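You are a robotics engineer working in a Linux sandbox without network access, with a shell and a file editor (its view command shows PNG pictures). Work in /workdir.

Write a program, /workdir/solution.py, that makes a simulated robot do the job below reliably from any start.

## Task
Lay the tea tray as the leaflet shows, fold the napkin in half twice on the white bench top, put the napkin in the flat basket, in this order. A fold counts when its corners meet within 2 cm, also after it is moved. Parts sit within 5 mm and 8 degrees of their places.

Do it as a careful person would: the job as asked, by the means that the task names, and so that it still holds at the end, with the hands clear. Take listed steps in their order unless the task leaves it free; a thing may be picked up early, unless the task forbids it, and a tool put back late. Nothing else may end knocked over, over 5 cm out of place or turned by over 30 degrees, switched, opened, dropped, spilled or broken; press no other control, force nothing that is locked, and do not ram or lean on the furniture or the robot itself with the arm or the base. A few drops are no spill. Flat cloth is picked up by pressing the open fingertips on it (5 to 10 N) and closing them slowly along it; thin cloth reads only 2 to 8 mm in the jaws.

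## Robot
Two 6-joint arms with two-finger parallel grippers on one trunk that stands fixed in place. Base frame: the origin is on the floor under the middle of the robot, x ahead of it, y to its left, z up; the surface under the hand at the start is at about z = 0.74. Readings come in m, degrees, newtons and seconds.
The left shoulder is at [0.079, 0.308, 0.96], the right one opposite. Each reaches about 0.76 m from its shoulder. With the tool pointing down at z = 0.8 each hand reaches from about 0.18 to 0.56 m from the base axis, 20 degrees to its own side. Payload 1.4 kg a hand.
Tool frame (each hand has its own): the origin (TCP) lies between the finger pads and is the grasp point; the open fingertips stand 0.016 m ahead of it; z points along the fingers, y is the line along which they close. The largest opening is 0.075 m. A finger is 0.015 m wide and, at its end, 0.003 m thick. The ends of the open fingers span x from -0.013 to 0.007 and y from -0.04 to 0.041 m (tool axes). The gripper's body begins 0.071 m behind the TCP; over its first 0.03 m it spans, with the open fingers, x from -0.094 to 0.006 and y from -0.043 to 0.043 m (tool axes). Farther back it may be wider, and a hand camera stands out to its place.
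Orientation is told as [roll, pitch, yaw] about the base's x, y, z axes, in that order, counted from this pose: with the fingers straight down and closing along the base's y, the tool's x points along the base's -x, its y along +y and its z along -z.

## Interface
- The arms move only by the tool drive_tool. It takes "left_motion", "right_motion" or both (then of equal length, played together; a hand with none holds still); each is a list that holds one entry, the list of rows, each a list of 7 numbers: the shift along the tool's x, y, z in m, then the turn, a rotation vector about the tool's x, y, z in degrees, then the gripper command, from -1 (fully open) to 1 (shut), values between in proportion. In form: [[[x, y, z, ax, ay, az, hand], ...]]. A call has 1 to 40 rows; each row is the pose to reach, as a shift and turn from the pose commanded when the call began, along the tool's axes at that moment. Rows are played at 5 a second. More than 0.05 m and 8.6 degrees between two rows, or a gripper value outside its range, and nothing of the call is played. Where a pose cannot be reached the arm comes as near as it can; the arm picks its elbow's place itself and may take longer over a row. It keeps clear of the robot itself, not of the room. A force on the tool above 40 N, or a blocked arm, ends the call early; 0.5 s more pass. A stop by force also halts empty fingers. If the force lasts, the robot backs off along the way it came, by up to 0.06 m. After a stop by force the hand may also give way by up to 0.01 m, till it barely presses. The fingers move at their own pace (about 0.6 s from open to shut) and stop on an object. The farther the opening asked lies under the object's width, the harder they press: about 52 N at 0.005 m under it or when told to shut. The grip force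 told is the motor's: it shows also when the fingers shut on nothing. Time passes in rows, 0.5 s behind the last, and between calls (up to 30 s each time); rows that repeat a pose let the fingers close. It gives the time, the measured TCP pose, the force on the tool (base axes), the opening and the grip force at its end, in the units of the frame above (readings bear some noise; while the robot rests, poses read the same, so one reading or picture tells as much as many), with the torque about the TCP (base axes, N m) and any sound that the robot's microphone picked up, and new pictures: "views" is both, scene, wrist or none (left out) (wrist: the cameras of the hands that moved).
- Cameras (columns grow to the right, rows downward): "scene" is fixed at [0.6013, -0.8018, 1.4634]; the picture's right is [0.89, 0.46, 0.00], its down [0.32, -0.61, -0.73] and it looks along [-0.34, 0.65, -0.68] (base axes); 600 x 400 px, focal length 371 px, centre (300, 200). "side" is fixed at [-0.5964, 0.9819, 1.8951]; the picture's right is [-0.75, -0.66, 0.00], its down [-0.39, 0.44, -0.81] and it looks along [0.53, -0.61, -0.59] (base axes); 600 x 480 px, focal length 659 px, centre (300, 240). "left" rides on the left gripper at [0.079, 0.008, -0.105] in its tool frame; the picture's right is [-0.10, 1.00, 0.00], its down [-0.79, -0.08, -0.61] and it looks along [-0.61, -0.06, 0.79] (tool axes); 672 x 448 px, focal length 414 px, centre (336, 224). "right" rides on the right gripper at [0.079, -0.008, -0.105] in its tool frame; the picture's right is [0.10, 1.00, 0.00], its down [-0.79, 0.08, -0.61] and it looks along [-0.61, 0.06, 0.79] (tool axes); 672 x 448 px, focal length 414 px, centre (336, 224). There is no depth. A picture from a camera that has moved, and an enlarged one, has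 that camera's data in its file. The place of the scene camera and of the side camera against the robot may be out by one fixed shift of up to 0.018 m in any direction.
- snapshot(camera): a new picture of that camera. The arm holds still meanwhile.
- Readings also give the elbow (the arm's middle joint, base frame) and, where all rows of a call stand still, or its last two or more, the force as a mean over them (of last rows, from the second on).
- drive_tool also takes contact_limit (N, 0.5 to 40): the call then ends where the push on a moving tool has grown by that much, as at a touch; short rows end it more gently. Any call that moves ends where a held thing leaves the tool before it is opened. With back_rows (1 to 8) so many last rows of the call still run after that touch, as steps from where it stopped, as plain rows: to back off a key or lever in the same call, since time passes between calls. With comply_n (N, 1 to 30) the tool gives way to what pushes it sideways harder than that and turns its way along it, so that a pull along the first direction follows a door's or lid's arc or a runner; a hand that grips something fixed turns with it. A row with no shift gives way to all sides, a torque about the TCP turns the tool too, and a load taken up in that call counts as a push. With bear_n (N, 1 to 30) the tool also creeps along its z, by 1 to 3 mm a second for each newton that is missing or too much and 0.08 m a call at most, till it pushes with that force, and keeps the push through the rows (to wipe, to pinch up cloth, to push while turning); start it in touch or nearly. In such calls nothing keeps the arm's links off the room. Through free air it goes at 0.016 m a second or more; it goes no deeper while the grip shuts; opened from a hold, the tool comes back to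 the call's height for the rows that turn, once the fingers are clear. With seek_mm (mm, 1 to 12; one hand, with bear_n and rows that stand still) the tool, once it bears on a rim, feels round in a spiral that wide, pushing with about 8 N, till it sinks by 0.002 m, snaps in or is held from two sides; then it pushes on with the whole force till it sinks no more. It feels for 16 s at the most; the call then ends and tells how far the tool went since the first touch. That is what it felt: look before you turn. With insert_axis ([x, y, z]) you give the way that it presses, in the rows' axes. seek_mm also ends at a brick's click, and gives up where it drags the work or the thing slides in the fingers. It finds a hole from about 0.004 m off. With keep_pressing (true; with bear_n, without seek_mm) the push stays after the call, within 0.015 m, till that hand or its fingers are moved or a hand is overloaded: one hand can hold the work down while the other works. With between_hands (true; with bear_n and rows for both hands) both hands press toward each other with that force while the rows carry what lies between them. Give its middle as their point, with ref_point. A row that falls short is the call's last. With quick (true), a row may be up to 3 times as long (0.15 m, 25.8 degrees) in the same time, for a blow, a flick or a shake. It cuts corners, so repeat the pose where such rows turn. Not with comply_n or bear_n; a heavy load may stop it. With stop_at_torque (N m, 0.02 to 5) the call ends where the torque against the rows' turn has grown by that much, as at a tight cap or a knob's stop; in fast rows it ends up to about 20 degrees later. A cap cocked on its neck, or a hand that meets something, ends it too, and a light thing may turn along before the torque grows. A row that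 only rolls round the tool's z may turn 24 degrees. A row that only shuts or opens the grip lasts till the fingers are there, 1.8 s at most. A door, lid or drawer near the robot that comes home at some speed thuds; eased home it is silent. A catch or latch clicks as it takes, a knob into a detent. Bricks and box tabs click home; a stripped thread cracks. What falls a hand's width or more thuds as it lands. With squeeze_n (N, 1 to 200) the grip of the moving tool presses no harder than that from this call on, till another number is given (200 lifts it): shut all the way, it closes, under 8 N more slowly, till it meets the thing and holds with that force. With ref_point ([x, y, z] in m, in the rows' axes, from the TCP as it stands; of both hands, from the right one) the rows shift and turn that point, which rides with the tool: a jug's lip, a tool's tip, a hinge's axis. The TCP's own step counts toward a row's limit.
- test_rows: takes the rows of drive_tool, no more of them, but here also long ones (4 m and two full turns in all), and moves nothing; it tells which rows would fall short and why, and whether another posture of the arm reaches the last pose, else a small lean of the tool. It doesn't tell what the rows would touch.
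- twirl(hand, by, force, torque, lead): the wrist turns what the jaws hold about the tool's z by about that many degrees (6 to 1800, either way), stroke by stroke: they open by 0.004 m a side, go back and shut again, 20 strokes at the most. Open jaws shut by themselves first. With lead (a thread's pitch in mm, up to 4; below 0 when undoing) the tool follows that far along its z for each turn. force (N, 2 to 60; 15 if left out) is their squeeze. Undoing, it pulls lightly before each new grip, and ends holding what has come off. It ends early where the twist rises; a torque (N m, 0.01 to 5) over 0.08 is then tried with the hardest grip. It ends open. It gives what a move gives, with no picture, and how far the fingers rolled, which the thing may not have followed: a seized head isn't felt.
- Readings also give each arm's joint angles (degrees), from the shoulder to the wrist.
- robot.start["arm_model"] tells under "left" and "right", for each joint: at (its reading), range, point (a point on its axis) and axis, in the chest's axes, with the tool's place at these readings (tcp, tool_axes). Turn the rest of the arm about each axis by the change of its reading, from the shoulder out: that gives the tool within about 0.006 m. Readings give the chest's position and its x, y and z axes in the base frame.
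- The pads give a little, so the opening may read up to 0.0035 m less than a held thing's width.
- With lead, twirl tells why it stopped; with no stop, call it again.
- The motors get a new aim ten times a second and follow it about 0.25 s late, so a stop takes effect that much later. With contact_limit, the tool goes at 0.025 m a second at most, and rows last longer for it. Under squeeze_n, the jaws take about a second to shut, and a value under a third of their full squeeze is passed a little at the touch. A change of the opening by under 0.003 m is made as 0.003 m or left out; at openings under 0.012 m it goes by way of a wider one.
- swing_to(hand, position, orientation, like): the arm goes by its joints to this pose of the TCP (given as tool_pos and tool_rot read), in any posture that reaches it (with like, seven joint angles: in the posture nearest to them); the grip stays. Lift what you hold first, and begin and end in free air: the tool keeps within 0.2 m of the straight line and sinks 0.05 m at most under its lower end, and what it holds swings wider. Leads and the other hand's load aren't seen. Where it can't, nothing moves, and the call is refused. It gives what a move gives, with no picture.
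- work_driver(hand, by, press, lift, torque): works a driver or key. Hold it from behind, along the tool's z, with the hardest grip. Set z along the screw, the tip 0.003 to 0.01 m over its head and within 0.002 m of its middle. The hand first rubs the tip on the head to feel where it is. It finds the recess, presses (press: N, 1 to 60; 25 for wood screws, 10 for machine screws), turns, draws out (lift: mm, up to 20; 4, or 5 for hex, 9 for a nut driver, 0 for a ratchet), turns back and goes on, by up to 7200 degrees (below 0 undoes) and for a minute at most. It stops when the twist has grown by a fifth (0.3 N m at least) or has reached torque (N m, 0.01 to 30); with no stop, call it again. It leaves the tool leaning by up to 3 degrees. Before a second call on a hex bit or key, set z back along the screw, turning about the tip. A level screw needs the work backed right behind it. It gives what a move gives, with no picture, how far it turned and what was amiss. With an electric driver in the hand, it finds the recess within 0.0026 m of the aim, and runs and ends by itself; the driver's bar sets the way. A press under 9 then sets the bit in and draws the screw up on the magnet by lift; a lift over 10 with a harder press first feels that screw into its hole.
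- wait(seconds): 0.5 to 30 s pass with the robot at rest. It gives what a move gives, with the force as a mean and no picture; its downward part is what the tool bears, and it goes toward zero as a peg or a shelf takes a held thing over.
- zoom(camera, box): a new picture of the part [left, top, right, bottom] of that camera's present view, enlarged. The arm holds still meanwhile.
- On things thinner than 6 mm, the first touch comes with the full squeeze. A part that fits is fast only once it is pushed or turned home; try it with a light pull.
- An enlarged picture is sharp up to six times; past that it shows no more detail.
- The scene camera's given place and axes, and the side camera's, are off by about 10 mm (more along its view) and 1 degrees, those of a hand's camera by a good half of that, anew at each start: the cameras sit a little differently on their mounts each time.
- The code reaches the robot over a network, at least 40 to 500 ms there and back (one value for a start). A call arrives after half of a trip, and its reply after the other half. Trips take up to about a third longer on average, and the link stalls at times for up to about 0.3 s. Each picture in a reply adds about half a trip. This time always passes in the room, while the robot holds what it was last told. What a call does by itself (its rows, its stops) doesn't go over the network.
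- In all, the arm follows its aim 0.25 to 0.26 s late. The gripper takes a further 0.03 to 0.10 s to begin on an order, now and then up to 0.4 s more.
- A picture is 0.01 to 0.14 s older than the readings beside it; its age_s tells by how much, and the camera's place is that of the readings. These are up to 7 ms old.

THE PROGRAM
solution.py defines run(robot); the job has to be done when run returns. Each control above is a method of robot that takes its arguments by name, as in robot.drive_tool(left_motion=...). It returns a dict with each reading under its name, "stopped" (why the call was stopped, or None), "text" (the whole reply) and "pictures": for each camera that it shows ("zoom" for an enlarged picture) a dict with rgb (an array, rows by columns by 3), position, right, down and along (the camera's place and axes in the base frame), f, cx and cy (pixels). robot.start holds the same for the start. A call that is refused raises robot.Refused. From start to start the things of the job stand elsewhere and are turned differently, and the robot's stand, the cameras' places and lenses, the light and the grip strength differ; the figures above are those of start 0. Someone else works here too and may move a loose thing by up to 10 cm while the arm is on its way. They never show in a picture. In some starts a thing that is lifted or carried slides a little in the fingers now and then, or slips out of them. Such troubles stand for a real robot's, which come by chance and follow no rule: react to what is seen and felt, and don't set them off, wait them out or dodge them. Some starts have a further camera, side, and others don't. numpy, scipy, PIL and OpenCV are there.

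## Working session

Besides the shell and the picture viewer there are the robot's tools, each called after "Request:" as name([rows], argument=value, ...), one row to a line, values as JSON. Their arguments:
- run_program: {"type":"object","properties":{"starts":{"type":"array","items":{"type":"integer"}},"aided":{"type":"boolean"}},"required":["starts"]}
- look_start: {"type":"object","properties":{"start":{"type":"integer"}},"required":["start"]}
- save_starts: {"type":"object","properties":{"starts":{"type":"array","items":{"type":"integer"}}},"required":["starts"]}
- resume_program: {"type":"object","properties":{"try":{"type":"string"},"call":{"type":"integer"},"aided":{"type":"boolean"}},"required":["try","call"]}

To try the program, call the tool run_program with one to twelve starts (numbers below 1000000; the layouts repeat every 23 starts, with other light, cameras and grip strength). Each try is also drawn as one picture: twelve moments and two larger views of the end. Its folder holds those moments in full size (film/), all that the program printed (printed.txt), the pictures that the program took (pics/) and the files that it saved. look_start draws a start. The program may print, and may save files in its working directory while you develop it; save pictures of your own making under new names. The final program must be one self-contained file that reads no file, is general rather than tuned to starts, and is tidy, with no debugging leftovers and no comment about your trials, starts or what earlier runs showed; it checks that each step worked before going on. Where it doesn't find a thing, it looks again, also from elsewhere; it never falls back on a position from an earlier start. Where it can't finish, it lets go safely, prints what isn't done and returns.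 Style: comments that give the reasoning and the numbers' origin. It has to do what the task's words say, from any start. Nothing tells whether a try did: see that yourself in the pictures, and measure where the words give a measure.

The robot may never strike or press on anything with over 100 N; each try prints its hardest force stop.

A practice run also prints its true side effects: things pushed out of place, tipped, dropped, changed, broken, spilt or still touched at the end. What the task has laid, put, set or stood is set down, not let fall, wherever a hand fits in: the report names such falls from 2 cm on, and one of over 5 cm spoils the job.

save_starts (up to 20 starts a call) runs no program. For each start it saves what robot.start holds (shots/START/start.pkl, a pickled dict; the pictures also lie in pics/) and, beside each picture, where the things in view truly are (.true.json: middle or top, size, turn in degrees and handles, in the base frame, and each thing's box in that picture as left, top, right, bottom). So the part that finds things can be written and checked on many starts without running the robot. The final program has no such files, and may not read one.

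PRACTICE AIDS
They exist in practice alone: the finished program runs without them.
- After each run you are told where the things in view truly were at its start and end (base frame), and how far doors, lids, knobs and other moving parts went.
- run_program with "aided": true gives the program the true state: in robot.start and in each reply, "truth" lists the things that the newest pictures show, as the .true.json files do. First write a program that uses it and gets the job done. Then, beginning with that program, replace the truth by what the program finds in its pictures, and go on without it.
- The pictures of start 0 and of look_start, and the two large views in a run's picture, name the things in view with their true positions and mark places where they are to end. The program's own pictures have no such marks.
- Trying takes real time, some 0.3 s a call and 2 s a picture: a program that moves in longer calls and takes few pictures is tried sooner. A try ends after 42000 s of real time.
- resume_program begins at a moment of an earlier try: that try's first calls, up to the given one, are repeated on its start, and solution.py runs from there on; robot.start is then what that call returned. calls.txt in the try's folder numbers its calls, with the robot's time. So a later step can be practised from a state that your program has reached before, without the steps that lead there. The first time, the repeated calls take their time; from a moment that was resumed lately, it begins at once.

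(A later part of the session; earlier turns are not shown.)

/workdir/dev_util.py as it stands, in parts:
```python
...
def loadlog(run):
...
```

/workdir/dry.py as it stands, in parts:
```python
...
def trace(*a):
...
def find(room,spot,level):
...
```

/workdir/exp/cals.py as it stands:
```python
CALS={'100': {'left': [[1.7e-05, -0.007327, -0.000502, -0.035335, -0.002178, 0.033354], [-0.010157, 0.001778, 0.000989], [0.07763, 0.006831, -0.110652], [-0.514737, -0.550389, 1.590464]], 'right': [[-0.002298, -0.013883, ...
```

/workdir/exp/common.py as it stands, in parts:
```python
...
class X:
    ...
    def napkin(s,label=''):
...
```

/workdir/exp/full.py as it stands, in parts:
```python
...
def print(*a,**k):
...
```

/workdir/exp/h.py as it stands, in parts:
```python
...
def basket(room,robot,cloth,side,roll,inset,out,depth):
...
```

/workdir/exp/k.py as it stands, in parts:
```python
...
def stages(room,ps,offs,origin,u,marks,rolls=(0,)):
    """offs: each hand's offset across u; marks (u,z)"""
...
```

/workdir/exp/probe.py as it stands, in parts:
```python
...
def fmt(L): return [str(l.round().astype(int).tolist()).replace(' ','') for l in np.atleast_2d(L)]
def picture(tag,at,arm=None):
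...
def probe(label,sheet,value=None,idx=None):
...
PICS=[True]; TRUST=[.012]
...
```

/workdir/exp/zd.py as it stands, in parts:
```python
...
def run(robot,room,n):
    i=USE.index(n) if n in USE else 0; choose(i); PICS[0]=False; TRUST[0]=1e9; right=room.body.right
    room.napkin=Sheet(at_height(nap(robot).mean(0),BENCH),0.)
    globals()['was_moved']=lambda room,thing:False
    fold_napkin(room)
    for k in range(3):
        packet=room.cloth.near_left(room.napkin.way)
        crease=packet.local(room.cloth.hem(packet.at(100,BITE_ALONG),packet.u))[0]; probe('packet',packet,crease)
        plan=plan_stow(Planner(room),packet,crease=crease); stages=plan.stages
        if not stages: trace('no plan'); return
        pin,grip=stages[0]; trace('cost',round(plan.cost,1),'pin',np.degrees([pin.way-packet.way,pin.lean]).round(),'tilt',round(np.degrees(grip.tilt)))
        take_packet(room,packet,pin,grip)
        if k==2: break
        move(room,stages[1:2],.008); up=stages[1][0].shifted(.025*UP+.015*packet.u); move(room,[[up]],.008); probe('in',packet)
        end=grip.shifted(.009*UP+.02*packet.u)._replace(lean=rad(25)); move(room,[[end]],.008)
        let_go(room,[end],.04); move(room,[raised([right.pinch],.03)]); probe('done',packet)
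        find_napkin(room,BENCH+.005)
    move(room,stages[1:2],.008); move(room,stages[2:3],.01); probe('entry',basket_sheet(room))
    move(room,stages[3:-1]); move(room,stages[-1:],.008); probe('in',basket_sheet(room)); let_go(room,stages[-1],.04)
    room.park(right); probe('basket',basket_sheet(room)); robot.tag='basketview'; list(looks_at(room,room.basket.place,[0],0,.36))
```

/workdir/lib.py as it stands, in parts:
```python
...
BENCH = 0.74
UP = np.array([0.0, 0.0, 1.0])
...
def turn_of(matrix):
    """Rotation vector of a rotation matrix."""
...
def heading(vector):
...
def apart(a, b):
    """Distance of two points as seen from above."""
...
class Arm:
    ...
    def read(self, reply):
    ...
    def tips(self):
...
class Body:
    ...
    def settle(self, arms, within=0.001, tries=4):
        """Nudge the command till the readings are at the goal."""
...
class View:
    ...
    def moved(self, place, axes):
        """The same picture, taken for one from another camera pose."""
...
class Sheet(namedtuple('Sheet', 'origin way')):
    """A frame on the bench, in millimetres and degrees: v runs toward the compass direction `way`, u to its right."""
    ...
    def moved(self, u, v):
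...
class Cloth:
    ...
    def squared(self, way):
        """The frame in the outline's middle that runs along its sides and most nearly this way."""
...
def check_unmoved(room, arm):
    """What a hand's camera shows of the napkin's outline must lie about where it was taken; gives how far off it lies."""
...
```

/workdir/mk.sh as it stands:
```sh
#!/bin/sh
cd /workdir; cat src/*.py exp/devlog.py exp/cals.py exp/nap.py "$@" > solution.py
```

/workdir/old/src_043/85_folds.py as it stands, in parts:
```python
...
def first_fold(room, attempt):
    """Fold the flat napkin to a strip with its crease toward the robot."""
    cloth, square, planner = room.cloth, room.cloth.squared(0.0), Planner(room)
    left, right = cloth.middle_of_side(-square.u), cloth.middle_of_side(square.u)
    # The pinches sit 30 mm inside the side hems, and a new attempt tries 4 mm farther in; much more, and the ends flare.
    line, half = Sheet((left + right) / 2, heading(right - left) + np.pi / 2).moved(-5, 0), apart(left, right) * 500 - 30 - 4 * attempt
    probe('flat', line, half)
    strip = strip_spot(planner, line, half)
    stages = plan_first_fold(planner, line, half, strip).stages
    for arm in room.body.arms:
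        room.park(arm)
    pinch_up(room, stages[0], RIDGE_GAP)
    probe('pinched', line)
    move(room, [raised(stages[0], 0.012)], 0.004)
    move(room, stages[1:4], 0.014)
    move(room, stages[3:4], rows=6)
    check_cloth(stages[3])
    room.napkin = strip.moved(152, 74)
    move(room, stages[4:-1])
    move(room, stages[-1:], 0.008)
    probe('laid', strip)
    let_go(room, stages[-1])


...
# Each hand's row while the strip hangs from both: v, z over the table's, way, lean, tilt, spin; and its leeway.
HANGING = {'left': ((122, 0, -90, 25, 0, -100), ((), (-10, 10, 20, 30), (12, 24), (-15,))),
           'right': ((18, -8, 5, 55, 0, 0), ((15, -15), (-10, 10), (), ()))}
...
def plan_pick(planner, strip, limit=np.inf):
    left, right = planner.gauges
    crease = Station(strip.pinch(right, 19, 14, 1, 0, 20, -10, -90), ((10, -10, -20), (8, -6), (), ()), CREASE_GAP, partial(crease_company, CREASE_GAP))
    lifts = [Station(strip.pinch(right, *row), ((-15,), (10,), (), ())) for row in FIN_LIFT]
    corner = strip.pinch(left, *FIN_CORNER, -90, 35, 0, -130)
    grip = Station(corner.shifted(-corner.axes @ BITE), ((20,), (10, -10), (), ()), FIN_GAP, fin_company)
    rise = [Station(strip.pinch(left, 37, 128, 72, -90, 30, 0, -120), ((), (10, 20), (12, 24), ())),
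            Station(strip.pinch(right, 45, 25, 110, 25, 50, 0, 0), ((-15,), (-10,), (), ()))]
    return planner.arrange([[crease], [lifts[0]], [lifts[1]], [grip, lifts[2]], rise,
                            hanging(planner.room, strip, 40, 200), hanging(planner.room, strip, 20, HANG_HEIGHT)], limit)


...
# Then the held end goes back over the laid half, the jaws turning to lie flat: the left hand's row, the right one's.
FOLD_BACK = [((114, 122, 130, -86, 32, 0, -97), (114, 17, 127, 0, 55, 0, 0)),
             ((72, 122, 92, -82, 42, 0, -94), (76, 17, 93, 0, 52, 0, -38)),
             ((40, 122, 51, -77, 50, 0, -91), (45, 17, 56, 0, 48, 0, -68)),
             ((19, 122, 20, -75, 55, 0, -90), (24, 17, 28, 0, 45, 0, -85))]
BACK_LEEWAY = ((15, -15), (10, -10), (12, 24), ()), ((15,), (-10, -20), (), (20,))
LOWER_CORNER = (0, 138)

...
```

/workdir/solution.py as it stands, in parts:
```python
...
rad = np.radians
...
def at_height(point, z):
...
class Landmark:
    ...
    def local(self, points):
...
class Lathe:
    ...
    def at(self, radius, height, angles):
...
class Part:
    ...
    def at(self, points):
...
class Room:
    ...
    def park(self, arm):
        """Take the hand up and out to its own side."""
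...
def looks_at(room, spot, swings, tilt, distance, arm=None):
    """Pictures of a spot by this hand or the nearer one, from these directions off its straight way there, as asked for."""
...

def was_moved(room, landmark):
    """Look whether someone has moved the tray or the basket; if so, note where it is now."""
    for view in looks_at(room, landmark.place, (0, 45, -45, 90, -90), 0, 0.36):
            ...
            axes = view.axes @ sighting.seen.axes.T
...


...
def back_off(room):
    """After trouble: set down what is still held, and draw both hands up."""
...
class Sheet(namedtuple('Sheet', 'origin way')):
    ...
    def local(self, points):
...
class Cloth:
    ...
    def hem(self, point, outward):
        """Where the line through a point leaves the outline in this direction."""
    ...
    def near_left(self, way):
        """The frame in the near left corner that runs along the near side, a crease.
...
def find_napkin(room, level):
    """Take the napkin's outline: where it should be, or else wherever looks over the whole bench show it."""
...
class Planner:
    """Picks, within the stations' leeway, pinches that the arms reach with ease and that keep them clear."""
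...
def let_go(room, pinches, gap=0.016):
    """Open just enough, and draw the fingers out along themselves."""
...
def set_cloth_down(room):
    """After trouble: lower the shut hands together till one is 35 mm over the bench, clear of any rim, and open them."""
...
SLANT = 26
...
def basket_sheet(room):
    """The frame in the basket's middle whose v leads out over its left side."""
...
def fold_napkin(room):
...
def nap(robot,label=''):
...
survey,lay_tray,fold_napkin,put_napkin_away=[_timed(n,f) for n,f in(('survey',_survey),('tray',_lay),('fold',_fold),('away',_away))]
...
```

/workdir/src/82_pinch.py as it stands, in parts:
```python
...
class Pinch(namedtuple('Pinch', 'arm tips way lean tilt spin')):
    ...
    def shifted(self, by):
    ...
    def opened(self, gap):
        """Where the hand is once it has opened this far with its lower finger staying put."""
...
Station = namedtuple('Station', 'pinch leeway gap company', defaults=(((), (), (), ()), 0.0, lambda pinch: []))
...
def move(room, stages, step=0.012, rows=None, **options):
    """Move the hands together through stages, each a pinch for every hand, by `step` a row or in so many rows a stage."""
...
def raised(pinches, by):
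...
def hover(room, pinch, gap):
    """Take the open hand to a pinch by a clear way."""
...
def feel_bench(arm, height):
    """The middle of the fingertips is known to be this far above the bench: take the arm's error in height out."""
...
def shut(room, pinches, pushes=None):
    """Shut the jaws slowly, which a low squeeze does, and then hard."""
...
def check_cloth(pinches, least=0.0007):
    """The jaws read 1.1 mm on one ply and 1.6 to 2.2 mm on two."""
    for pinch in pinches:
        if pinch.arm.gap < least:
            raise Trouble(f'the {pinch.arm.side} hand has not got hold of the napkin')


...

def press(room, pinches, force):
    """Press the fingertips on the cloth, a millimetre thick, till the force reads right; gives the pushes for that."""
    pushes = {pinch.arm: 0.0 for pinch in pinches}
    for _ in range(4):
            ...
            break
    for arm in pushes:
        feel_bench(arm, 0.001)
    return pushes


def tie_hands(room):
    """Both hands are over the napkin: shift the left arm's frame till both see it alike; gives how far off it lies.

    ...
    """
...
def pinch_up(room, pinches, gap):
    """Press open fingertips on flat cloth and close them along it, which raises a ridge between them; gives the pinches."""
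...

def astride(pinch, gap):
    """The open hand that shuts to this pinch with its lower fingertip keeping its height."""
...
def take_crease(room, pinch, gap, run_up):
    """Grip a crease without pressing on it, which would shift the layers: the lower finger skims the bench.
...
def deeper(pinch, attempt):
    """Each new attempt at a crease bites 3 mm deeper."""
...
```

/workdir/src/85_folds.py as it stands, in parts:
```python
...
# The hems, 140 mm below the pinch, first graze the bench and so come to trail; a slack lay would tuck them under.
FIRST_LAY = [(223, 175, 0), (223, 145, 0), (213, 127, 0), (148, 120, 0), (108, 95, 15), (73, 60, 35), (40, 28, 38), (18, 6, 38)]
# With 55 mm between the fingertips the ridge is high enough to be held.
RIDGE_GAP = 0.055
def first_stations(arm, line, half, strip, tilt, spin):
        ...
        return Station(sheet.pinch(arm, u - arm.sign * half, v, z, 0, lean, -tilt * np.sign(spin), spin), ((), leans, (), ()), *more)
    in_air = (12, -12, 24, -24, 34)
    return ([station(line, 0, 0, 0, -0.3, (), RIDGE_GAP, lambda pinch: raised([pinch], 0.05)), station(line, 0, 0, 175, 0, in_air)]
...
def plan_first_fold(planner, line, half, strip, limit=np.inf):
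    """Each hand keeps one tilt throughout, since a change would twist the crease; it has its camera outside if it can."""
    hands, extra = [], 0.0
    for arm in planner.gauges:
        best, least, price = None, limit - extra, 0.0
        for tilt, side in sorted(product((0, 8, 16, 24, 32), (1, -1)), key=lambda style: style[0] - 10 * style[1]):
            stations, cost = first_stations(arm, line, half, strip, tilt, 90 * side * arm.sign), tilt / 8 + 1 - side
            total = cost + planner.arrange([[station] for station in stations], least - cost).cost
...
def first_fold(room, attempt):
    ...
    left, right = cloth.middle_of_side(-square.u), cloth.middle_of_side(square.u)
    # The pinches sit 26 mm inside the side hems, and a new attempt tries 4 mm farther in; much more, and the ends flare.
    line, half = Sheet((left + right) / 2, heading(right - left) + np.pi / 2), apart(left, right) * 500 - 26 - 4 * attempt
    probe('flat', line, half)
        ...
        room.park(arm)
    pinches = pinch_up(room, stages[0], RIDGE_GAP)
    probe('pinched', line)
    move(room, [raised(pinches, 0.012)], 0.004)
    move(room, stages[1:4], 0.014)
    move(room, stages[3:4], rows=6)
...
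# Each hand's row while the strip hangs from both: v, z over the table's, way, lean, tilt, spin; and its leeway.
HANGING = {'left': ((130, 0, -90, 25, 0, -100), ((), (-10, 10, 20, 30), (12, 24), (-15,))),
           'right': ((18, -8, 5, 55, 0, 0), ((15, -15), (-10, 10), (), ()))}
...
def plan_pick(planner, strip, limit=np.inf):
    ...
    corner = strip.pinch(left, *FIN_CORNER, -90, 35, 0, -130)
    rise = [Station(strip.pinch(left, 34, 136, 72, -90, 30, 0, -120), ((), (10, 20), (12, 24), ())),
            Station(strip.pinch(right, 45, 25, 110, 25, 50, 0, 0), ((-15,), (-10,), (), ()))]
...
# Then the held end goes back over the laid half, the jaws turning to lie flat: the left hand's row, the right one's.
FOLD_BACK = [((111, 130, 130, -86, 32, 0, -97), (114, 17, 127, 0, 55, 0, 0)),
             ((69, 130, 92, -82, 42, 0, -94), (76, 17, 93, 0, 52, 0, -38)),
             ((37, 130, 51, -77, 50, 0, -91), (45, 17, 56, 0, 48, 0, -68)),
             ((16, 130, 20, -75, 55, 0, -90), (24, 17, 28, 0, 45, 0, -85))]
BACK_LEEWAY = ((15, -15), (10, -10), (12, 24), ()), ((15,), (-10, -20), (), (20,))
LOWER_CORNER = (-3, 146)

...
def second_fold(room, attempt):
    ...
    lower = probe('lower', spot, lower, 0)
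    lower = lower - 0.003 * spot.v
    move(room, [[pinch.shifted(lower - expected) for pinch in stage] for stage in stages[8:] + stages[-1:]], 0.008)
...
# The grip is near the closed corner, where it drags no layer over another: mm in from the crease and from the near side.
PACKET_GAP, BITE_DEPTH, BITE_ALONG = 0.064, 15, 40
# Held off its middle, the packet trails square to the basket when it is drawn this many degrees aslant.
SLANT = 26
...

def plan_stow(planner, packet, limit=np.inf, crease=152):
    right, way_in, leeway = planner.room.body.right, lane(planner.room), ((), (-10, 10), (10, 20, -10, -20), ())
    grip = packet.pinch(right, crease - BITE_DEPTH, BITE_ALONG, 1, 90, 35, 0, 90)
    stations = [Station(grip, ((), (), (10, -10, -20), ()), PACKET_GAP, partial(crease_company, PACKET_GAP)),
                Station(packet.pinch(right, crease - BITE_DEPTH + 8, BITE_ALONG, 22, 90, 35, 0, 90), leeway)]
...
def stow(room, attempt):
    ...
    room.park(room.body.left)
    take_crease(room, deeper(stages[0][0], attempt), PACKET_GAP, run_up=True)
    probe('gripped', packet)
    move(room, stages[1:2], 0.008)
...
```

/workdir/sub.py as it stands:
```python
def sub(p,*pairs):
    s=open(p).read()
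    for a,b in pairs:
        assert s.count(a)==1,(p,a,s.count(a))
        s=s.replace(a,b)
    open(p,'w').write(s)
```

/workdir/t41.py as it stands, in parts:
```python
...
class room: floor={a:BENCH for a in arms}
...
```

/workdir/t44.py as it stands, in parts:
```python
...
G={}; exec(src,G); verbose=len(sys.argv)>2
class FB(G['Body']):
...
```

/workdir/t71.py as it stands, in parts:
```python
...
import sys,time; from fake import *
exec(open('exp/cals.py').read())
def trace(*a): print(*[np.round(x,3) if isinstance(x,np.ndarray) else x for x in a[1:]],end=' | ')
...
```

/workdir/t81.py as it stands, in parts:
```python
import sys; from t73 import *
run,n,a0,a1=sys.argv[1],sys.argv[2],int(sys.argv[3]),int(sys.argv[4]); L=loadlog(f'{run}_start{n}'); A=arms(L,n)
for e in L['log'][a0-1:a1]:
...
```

```bash
cd /workdir; cat > e1.py <<'EOF'
from sub import sub
import re
s=open('src/82_pinch.py').read()
a=s.index('def tie_hands'); b=s.index('def astride')
s=s[:a]+'''def lean_on(room, pinches, gap, force):
    """Bring the open hands straight down on the cloth and press; gives the pushes."""
    for pinch in raised(pinches, 0.05):
        hover(room, pinch, gap)
    check_unmoved(room, room.body.right)
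    move(room, [raised(pinches, 0.025)])
    room.body.settle([pinch.arm for pinch in pinches], 0.001, 3)
    move(room, [raised(pinches, -0.004)], 0.004)
    return press(room, pinches, force)


def pinch_shut(room, pinches, gap, pushes, least=0.0007):
    """Shut the jaws, which press on the cloth, and take the pressure off."""
    shut(room, pinches, pushes)
    try:
        check_cloth(pinches, least)
    except Trouble:
        # Opening under pressure smooths a ridge out again.
        move(room, [pinches], rows=6, gaps={arm: np.linspace(0.01, gap, 6) for arm in pushes}, pushes=pushes)
        raise
    finally:
        move(room, [pinches], rows=3, pushes={arm: np.linspace(push, 0, 4)[1:] for arm, push in pushes.items()})
    feel_cloth(pinches)


'''+s[b:]
open('src/82_pinch.py','w').write(s)
sub('src/82_pinch.py',
('''def press(room, pinches, force):
    """Press the fingertips on the cloth, a millimetre thick, till the force reads right; gives the pushes for that."""
''','''def feel_cloth(pinches):
    """The fingertips rest on the cloth, a millimetre above these pinches."""
    for pinch in pinches:
        feel_bench(pinch.arm, pinch.tips[2] - BENCH + 0.001)


def press(room, pinches, force):
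    """Press the fingertips on the cloth till the force reads right; gives the pushes for that."""
'''),
('''        for pinch in pinches:
            feel_bench(pinch.arm, 0.001)
            pinch.arm.goal''','''        feel_cloth(pinches)
        for pinch in pinches:
            pinch.arm.goal'''),
('''    for arm in pushes:
        feel_bench(arm, 0.001)
    return pushes''','''    feel_cloth(pinches)
    return pushes'''))
sub('src/85_folds.py',
("[(223, 175, 0), (223, 145, 0), (213, 127, 0), (148, 120, 0), (108, 95, 15)","[(223, 175, 12), (223, 145, 12), (213, 127, 12), (148, 120, 12), (108, 95, 15)"),
("in_air = (12, -12, 24, -24, 34)","in_air = (12, -12, 22, -24)"),
("tilt / 8 + 1 - side","tilt * (tilt + 24) / 32 + 1 - side"),
('''    """Each hand keeps one tilt throughout, since a change would twist the crease; it has its camera outside if it can."""''',
'''    """Each hand keeps one tilt throughout, since a change would twist the crease; it has its camera outside if it can.

    Tilted fingers press with a corner and may gather too much cloth, so a tilt is dear.
    """'''),
('''    # The pinches sit 26 mm inside the side hems, and a new attempt tries 4 mm farther in; much more, and the ends flare.
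    line, half = Sheet((left + right) / 2, heading(right - left) + np.pi / 2), apart(left, right) * 500 - 26 - 4 * attempt''',
'''    # The pinches sit 22 and 28 mm inside the side hems, and a new attempt tries 4 mm farther in; much more, and the ends flare.
    line, half = Sheet((left + right) / 2, heading(right - left) + np.pi / 2).moved(-3, 0), apart(left, right) * 500 - 25 - 4 * attempt'''),
("    pinches = pinch_up(room, stages[0], RIDGE_GAP)\n","    pinch_shut(room, stages[0], RIDGE_GAP, lean_on(room, stages[0], RIDGE_GAP, 11))\n"),
("move(room, [raised(pinches, 0.012)], 0.004)\n    move(room, stages[1:4]","move(room, [raised(stages[0], 0.012)], 0.004)\n    move(room, stages[1:4]"),
("{'left': ((130, 0,","{'left': ((122, 0,"),
("left, 34, 136, 72","left, 37, 128, 72"),
("((111, 130, 130,","((114, 122, 130,"),("((69, 130, 92,","((72, 122, 92,"),("((37, 130, 51,","((40, 122, 51,"),("((16, 130, 20,","((19, 122, 20,"),
("LOWER_CORNER = (-3, 146)","LOWER_CORNER = (0, 138)"),
("lower = lower - 0.003 * spot.v","lower = lower - 0.006 * spot.v"),
('''PACKET_GAP, BITE_DEPTH, BITE_ALONG = 0.064, 15, 40
''','''PACKET_GAP, BITE_DEPTH, BITE_ALONG = 0.05, 20, 40
PILE = 3.5
'''),
('''def plan_stow(planner, packet, limit=np.inf, crease=152):''','''def pinning(pin, gap):
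    """The hand, open this far, that has its inner fingertip at the pin's place and the outer one on the bench."""
    return pin._replace(lean=np.arcsin(PILE / 1000 / max(gap, 0.012))).opened(-gap)


def pin_company(pin):
    return [pinning(pin, PACKET_GAP), pinning(pin, PACKET_GAP).shifted(0.05 * UP)]


def take_packet(room, pin):
    """Grip the packet's crease. A finger that moved on the top layer would drag it, so the inner one pins the pile
    and stays put, while the outer one ploughs the crease up against it."""
    pushes = lean_on(room, [pinning(pin, PACKET_GAP)], PACKET_GAP, 7)
    probe('down', PROBE[0])
    gaps = np.linspace(PACKET_GAP, 0.012, 1 + round((PACKET_GAP - 0.012) / 0.004))[1:]
    move(room, [[pinning(pin, gap)] for gap in gaps], rows=1, gaps={pin.arm: gaps}, pushes=pushes)
    probe('low', PROBE[0])
    pinch_shut(room, [pinning(pin, 0.003)], PACKET_GAP, pushes)


def plan_stow(planner, packet, limit=np.inf, crease=152):'''),
('''    grip = packet.pinch(right, crease - BITE_DEPTH, BITE_ALONG, 1, 90, 35, 0, 90)
    stations = [Station(grip, ((), (), (10, -10, -20), ()), PACKET_GAP, partial(crease_company, PACKET_GAP)),''',
'''    pin = packet.pinch(right, crease - BITE_DEPTH, BITE_ALONG, PILE, 90, 10, 0, 90)
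    stations = [Station(pin, ((), (), (10, -10, -20), ()), PACKET_GAP, pin_company),'''),
("    take_crease(room, deeper(stages[0][0], attempt), PACKET_GAP, run_up=True)\n","    PROBE[0] = packet  # probe(\n    take_packet(room, deeper(stages[0][0], attempt))\n"),
)
EOF
python3 e1.py; echo "PROBE=[None]" >> exp/probe.py
cat > t107.py <<'EOF'
from rp import *
exec(open('exp/cals.py').read())
for run,ns in (('044',(230,232,235,236,239,242,244,245,247,248,250,251)),('042',(207,209,210,211,212,225))):
  for n in ns:
    L=loadlog(f'{run}_start{n}'); es=[e for e in L['log'] if 'state' in e and e['tag'] not in('survey','')]
    st=es[0]['state']
    CALS[str(n)]={s:[np.round(x,6).tolist() for x in (L['cal'][s][0],sh,L['cal'][s][2],turn_of(L['cal'][s][3]))] for s,sh in zip(('left','right'),st['shift'])}
    CALS[str(n)]['marks']=np.round(st['marks'],5).tolist(); print(n,es[0]['n'],es[0]['tag'],np.round(st['shift'],3).tolist(),CALS[str(n)]['marks'])
open('exp/cals.py','w').write('CALS='+repr(CALS)+'\n')
EOF
python3 t107.py | cut -c1-170
```

```text
230 59 teapot [[-0.012, 0.002, 0.001], [-0.005, 0.001, -0.004]] [[0.30692, 0.22294, 4.65426], [0.27864, -0.44818, -0.0093]]
232 59 teapot [[-0.012, -0.002, 0.001], [0.004, 0.006, -0.008]] [[0.36506, 0.38805, 4.77297], [0.35151, -0.27171, -0.15071]]
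235 59 teapot [[-0.005, -0.004, 0.0], [-0.004, 0.001, -0.005]] [[0.36229, 0.25537, 4.71573], [0.34942, -0.34787, -0.19859]]
236 59 teapot [[-0.006, 0.007, 0.001], [-0.006, 0.004, -0.003]] [[0.3225, 0.47225, 1.54501], [0.35426, -0.1997, -0.20563]]
239 59 teapot [[-0.005, -0.001, 0.002], [-0.004, 0.002, -0.003]] [[0.34704, 0.13393, 3.14962], [0.30456, -0.43514, -0.0278]]
242 59 teapot [[-0.007, 0.002, 0.0], [0.013, -0.004, -0.005]] [[0.36377, 0.23844, 4.86812], [0.28818, -0.3926, 0.1002]]
244 59 teapot [[-0.003, -0.006, -0.001], [0.036, 0.0, -0.015]] [[0.32581, 0.25303, 4.59571], [0.32633, -0.32729, 0.14755]]
245 59 teapot [[-0.017, -0.003, 0.001], [0.017, 0.007, -0.012]] [[0.3477, 0.37423, 4.6667], [0.34709, -0.21941, 0.10855]]
247 59 teapot [[0.001, -0.006, -0.001], [-0.002, -0.0, -0.006]] [[0.33747, 0.15741, 4.73185], [0.35916, -0.46058, -0.01265]]
248 71 teapot [[0.022, -0.006, -0.005], [0.017, -0.002, -0.009]] [[0.35231, 0.1506, 4.81607], [0.38165, -0.42251, -0.11895]]
250 59 teapot [[-0.011, -0.001, 0.002], [0.004, 0.0, -0.004]] [[0.31939, 0.14626, 4.6371], [0.31788, -0.44143, -0.00911]]
251 59 teapot [[-0.012, 0.002, 0.001], [-0.004, 0.005, -0.004]] [[0.36603, 0.23905, 4.71238], [0.36188, -0.31718, -0.03496]]
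207 59 teapot [[-0.014, 0.002, 0.001], [-0.004, -0.001, -0.005]] [[0.30782, 0.22168, 4.65484], [0.28089, -0.4487, -0.00673]]
209 59 teapot [[-0.012, -0.002, 0.0], [0.006, 0.006, -0.008]] [[0.36514, 0.38844, 4.77433], [0.35183, -0.27006, -0.14679]]
210 85 teapot [[0.001, 0.003, -0.001], [-0.02, 0.007, -0.004]] [[0.30717, 0.28567, 4.7644], [0.33751, -0.36787, 0.22161]]
211 59 teapot [[0.004, 0.008, -0.001], [0.013, 0.005, -0.006]] [[0.30665, 0.24137, 4.60204], [0.28047, -0.38637, -0.0145]]
212 59 teapot [[-0.005, -0.004, 0.001], [-0.004, 0.002, -0.004]] [[0.36228, 0.25612, 4.71714], [0.34768, -0.34804, -0.19802]]
225 71 teapot [[0.022, -0.006, -0.005], [0.017, -0.002, -0.009]] [[0.35178, 0.15102, 4.81533], [0.38256, -0.42306, -0.12179]]
```

```bash
cd /workdir; cat > exp/ze.py <<'EOF'
USE='230 232 235 236 239 242 244 245 247 250 210 211'.split()
# depth, along
VAR=[(20,40),(30,76),(30,40),(20,76)]
def choose(k):
    global PACKET_GAP,BITE_DEPTH,BITE_ALONG,SLANT
    BITE_DEPTH,BITE_ALONG=VAR[k%len(VAR)]; PACKET_GAP=(BITE_DEPTH+28)/1e3; SLANT=round(.85*np.degrees(np.arctan2(76-BITE_ALONG,76-BITE_DEPTH))); trace('VARIANT',k%len(VAR),*VAR[k%len(VAR)])
@guarded
def run(robot,room,n):
    i=USE.index(n) if n in USE else 0; choose(i+3); PICS[0]=False; TRUST[0]=1e9; right=room.body.right
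    room.napkin=Sheet(at_height(nap(robot).mean(0),BENCH),0.)
    globals()['was_moved']=lambda room,thing:False
    fold_napkin(room)
    for k in range(4):
        choose(i+k)
        packet=PROBE[0]=room.cloth.near_left(room.napkin.way)
        crease=packet.local(room.cloth.hem(packet.at(100,BITE_ALONG),packet.u))[0]; probe('packet',packet,crease)
        plan=plan_stow(Planner(room),packet,crease=crease); stages=plan.stages
        if not stages: trace('no plan'); return
        pin=stages[0][0]; trace('cost',round(plan.cost,1),'tilt',round(np.degrees(pin.tilt)))
        room.park(room.body.left)
        try: take_packet(room,pin)
        except Trouble as e:
            trace('EMPTY',e); probe('gripped',packet); set_cloth_down(room); back_off(room); find_napkin(room,BENCH+.005); continue
        probe('gripped',packet); trace('tips',*fmt(packet.local(right.tips())-packet.local(pin.tips)))
        if k<2: picture('shut',None,right); picture('shut',packet.at(140,60,10))
        move(room,stages[1:2],.008)
        if k==3: break
        up=stages[1][0].shifted(.025*UP+.015*packet.u); move(room,[[up]],.008); probe('in',packet)
        if k<2: picture('up',packet.at(140,60,10))
        end=pin.shifted(.006*UP+.025*packet.u)._replace(lean=rad(25)); move(room,[[end]],.008)
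        let_go(room,[end],.04); move(room,[raised([right.pinch],.03)]); probe('done',packet)
        find_napkin(room,BENCH+.005)
    move(room,stages[2:3],.01); probe('entry',basket_sheet(room))
    move(room,stages[3:-1]); move(room,stages[-1:],.008); probe('in',basket_sheet(room)); let_go(room,stages[-1],.04)
    room.park(right); probe('basket',basket_sheet(room)); robot.tag='basketview'; list(looks_at(room,room.basket.place,[0],0,.36))
EOF
./mk.sh exp/probe.py exp/ze.py; python3 chk.py solution.py | grep -i undefined; cat dr.sh dry.py | head -60; cat fake.py | head -50
```

```text
undefined []
#!/bin/bash
(timeout ${T:-400} python3 dry.py $1 > /tmp/d1 2>&1 &  timeout ${T:-400} python3 dry.py $2 > /tmp/d2 2>&1; wait); cat /tmp/d1 /tmp/d2 | cut -c1-330
# dry run with an ideal napkin: dry.py 100,101 [v]
exec(open('t44.py').read().split("S={}")[0]); S={}
def trace(*a):
    if verbose or a[0] in("SHEET","GAVE UP","no plan","tilt") or 'Traceback' in str(a[0]): print(*[np.round(x,2) if isinstance(x,(float,np.ndarray)) else x for x in a],end=' | ')
def rect(sheet,us,vs):
    c=G['Cloth'].__new__(G['Cloth']); t=np.linspace(0,1,300)[:,None]; P=[sheet.at(u,v) for u,v in((us[0],vs[0]),(us[1],vs[0]),(us[1],vs[1]),(us[0],vs[1]))]
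    c.outline=np.vstack([a+t*(b-a) for a,b in zip(P,P[1:]+P[:1])]); c.middle=c.outline.mean(0); c.way=sheet.way; c.size=np.array([np.ptp(us),np.ptp(vs)])/1e3; c.sure=np.ones(len(c.outline),bool); return c
def find(room,spot,level):
    next(G['looks_at'](room,spot,[0],0,.38))
    if 'packet' in S: return rect(S['packet'],(0,152),(0,148))
    if 'strip' in S: return rect(S['strip'],(0,304),(0,148))
    C=G['nap'](G['LOG'][0]); return rect(G['Sheet'](C.mean(0),heading(C[3]-C[0])),(-152,152),(-152,152))
def probe(label,sheet,value=None,idx=None):
    if label=='laid': S['strip']=sheet
    if label=='low': S['packet']=sheet.moved(0,-10)
    return value
G.update(Body=FB,picture=lambda *a:None,probe=probe,find_napkin=find,raised_corner=lambda room,views,near,out:near+np.random.randn(3)*.004,flat_corner=lambda room,view,near,out:(at_height(near+np.random.randn(3)*.008,BENCH),True),
  save_room=lambda r,room: print(' rows',room.body.n,'apart',round(room.body.worst,3),'%.0fs'%(time.time()-t0)))
KEEP={k:list(G[k]) for k in('SECOND_LAY','FOLD_BACK')}
G['Room'].peer0=G['Room'].peer; G['Room'].peer=lambda s,a,spot,y,t,d: (s.peer0(a,spot,y,t,d) if d>.3 else print('peer',bool(s.peer0(a,spot,y,t,d)),end=' '))
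for n in (sys.argv[1].split(',')):
    class R: start=dict(load(int(n)%23),truth=truth(int(n)%23)); Refused=Exception; wait=lambda **k:dict(R.start,pictures={})
    for k in KEEP: G[k][:]=KEEP[k]
    G['trace']=trace; S.clear(); G['os'].getcwd=lambda:'start'+n; print(n,end=' '); t0=time.time(); G['run'](R); sys.stdout.flush()
"""kinematic stand-in for the robot, to test planning offline"""
from dev_util import *
from lib import *
import time
class FakeBody(Body):
    def __init__(s,start):
        s.left,s.right=s.arms=Arm(start,'left'),Arm(start,'right'); s.n=0
    def play(s,tracks,gaps=None,**o):
        for a,t in tracks.items():
            s.n+=len(t); a.q=a.goal=np.array(t[-1]); 
            if gaps and a in gaps: a.jaws=a.gap=np.ravel(gaps[a])[-1]
        return True
    def look(s,arm): return arm.pose()
    def renew_aim(s,arm): pass
    def settle(s,*a,**k): pass
if __name__=='__main__':
  for n in (0,6,11,17):
    B=FakeBody(load(n)); room=Room(B); T={t['name']:t for t in truth(n)}; t0=time.time()
    def sh(vs): print(' '.join('-' if v is None else '(%.2f %.2f %.2f|%d %d)'%(*v[0],np.degrees(heading(v[1][:,1]))-90,np.degrees(np.arccos(-v[1][2,2]))) for v in vs),B.n,round(time.time()-t0,1))
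    for arm,nm in ((B.left,'tea tray'),(B.right,'flat basket')):
        room.park(B.other(arm))
        if n==0: sh(overview(room,arm,OVERVIEW))
        sh([room.peer(arm,np.array(T[nm]['centre']),*l) for l in ROUND_LOOKS])
    sh([room.peer(arm,np.array(T['tea tray']['centre']),*l) for l in SIDE_LOOKS])
```

```bash
cd /workdir; python3 - <<'EOF'
from sub import sub
sub('dry.py',("def find(room,spot,level):\n    next(G['looks_at'](room,spot,[0],0,.38))\n","def find(room,level):\n    next(G['looks_at'](room,room.napkin.origin,[0],0,.38)); room.cloth=find0(room); room.napkin=room.cloth.squared(room.napkin.way)\ndef find0(room):\n"),
("G.update(Body=FB,","G.update(Body=FB,check_unmoved=lambda *a:np.zeros(3),"),('"tilt")','"tilt","cost")'))
EOF
T=500 ./dr.sh 230,235 232,242
```

```text
230 SHEET [ 0.3  -0.03  0.74] 8 27.1 | SHEET [ 0.3  -0.06  0.74] 32 11.1 | cost 0.1 tilt 0 | cost 0.0 tilt 0 | cost 1.6 tilt 0 | cost 0.1 tilt 0 |  rows 1140 apart 0.009 39s
235 SHEET [0.28 0.06 0.74] 16 14.5 | SHEET [0.32 0.01 0.74] 24 6.2 | cost 0.0 tilt 0 | cost 0.1 tilt 0 | cost 0.1 tilt 0 | cost 0.0 tilt 0 |  rows 1120 apart 0.007 23s
232 SHEET [0.3  0.12 0.74] 24 15.0 | SHEET [0.32 0.02 0.74] 32 5.3 | cost 0.0 tilt 0 | cost 0.0 tilt 0 | cost 0.1 tilt 0 | cost 0.1 tilt 0 |  rows 1158 apart 0.012 38s
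242 SHEET [0.3  0.06 0.74] 8 16.0 | SHEET [ 0.32 -0.02  0.74] 32 6.7 | cost 0.2 tilt 0 | cost 2.6 tilt 0 | cost 0.3 tilt 0 | cost 2.9 tilt 0 |  rows 1135 apart 0.007 29s
```

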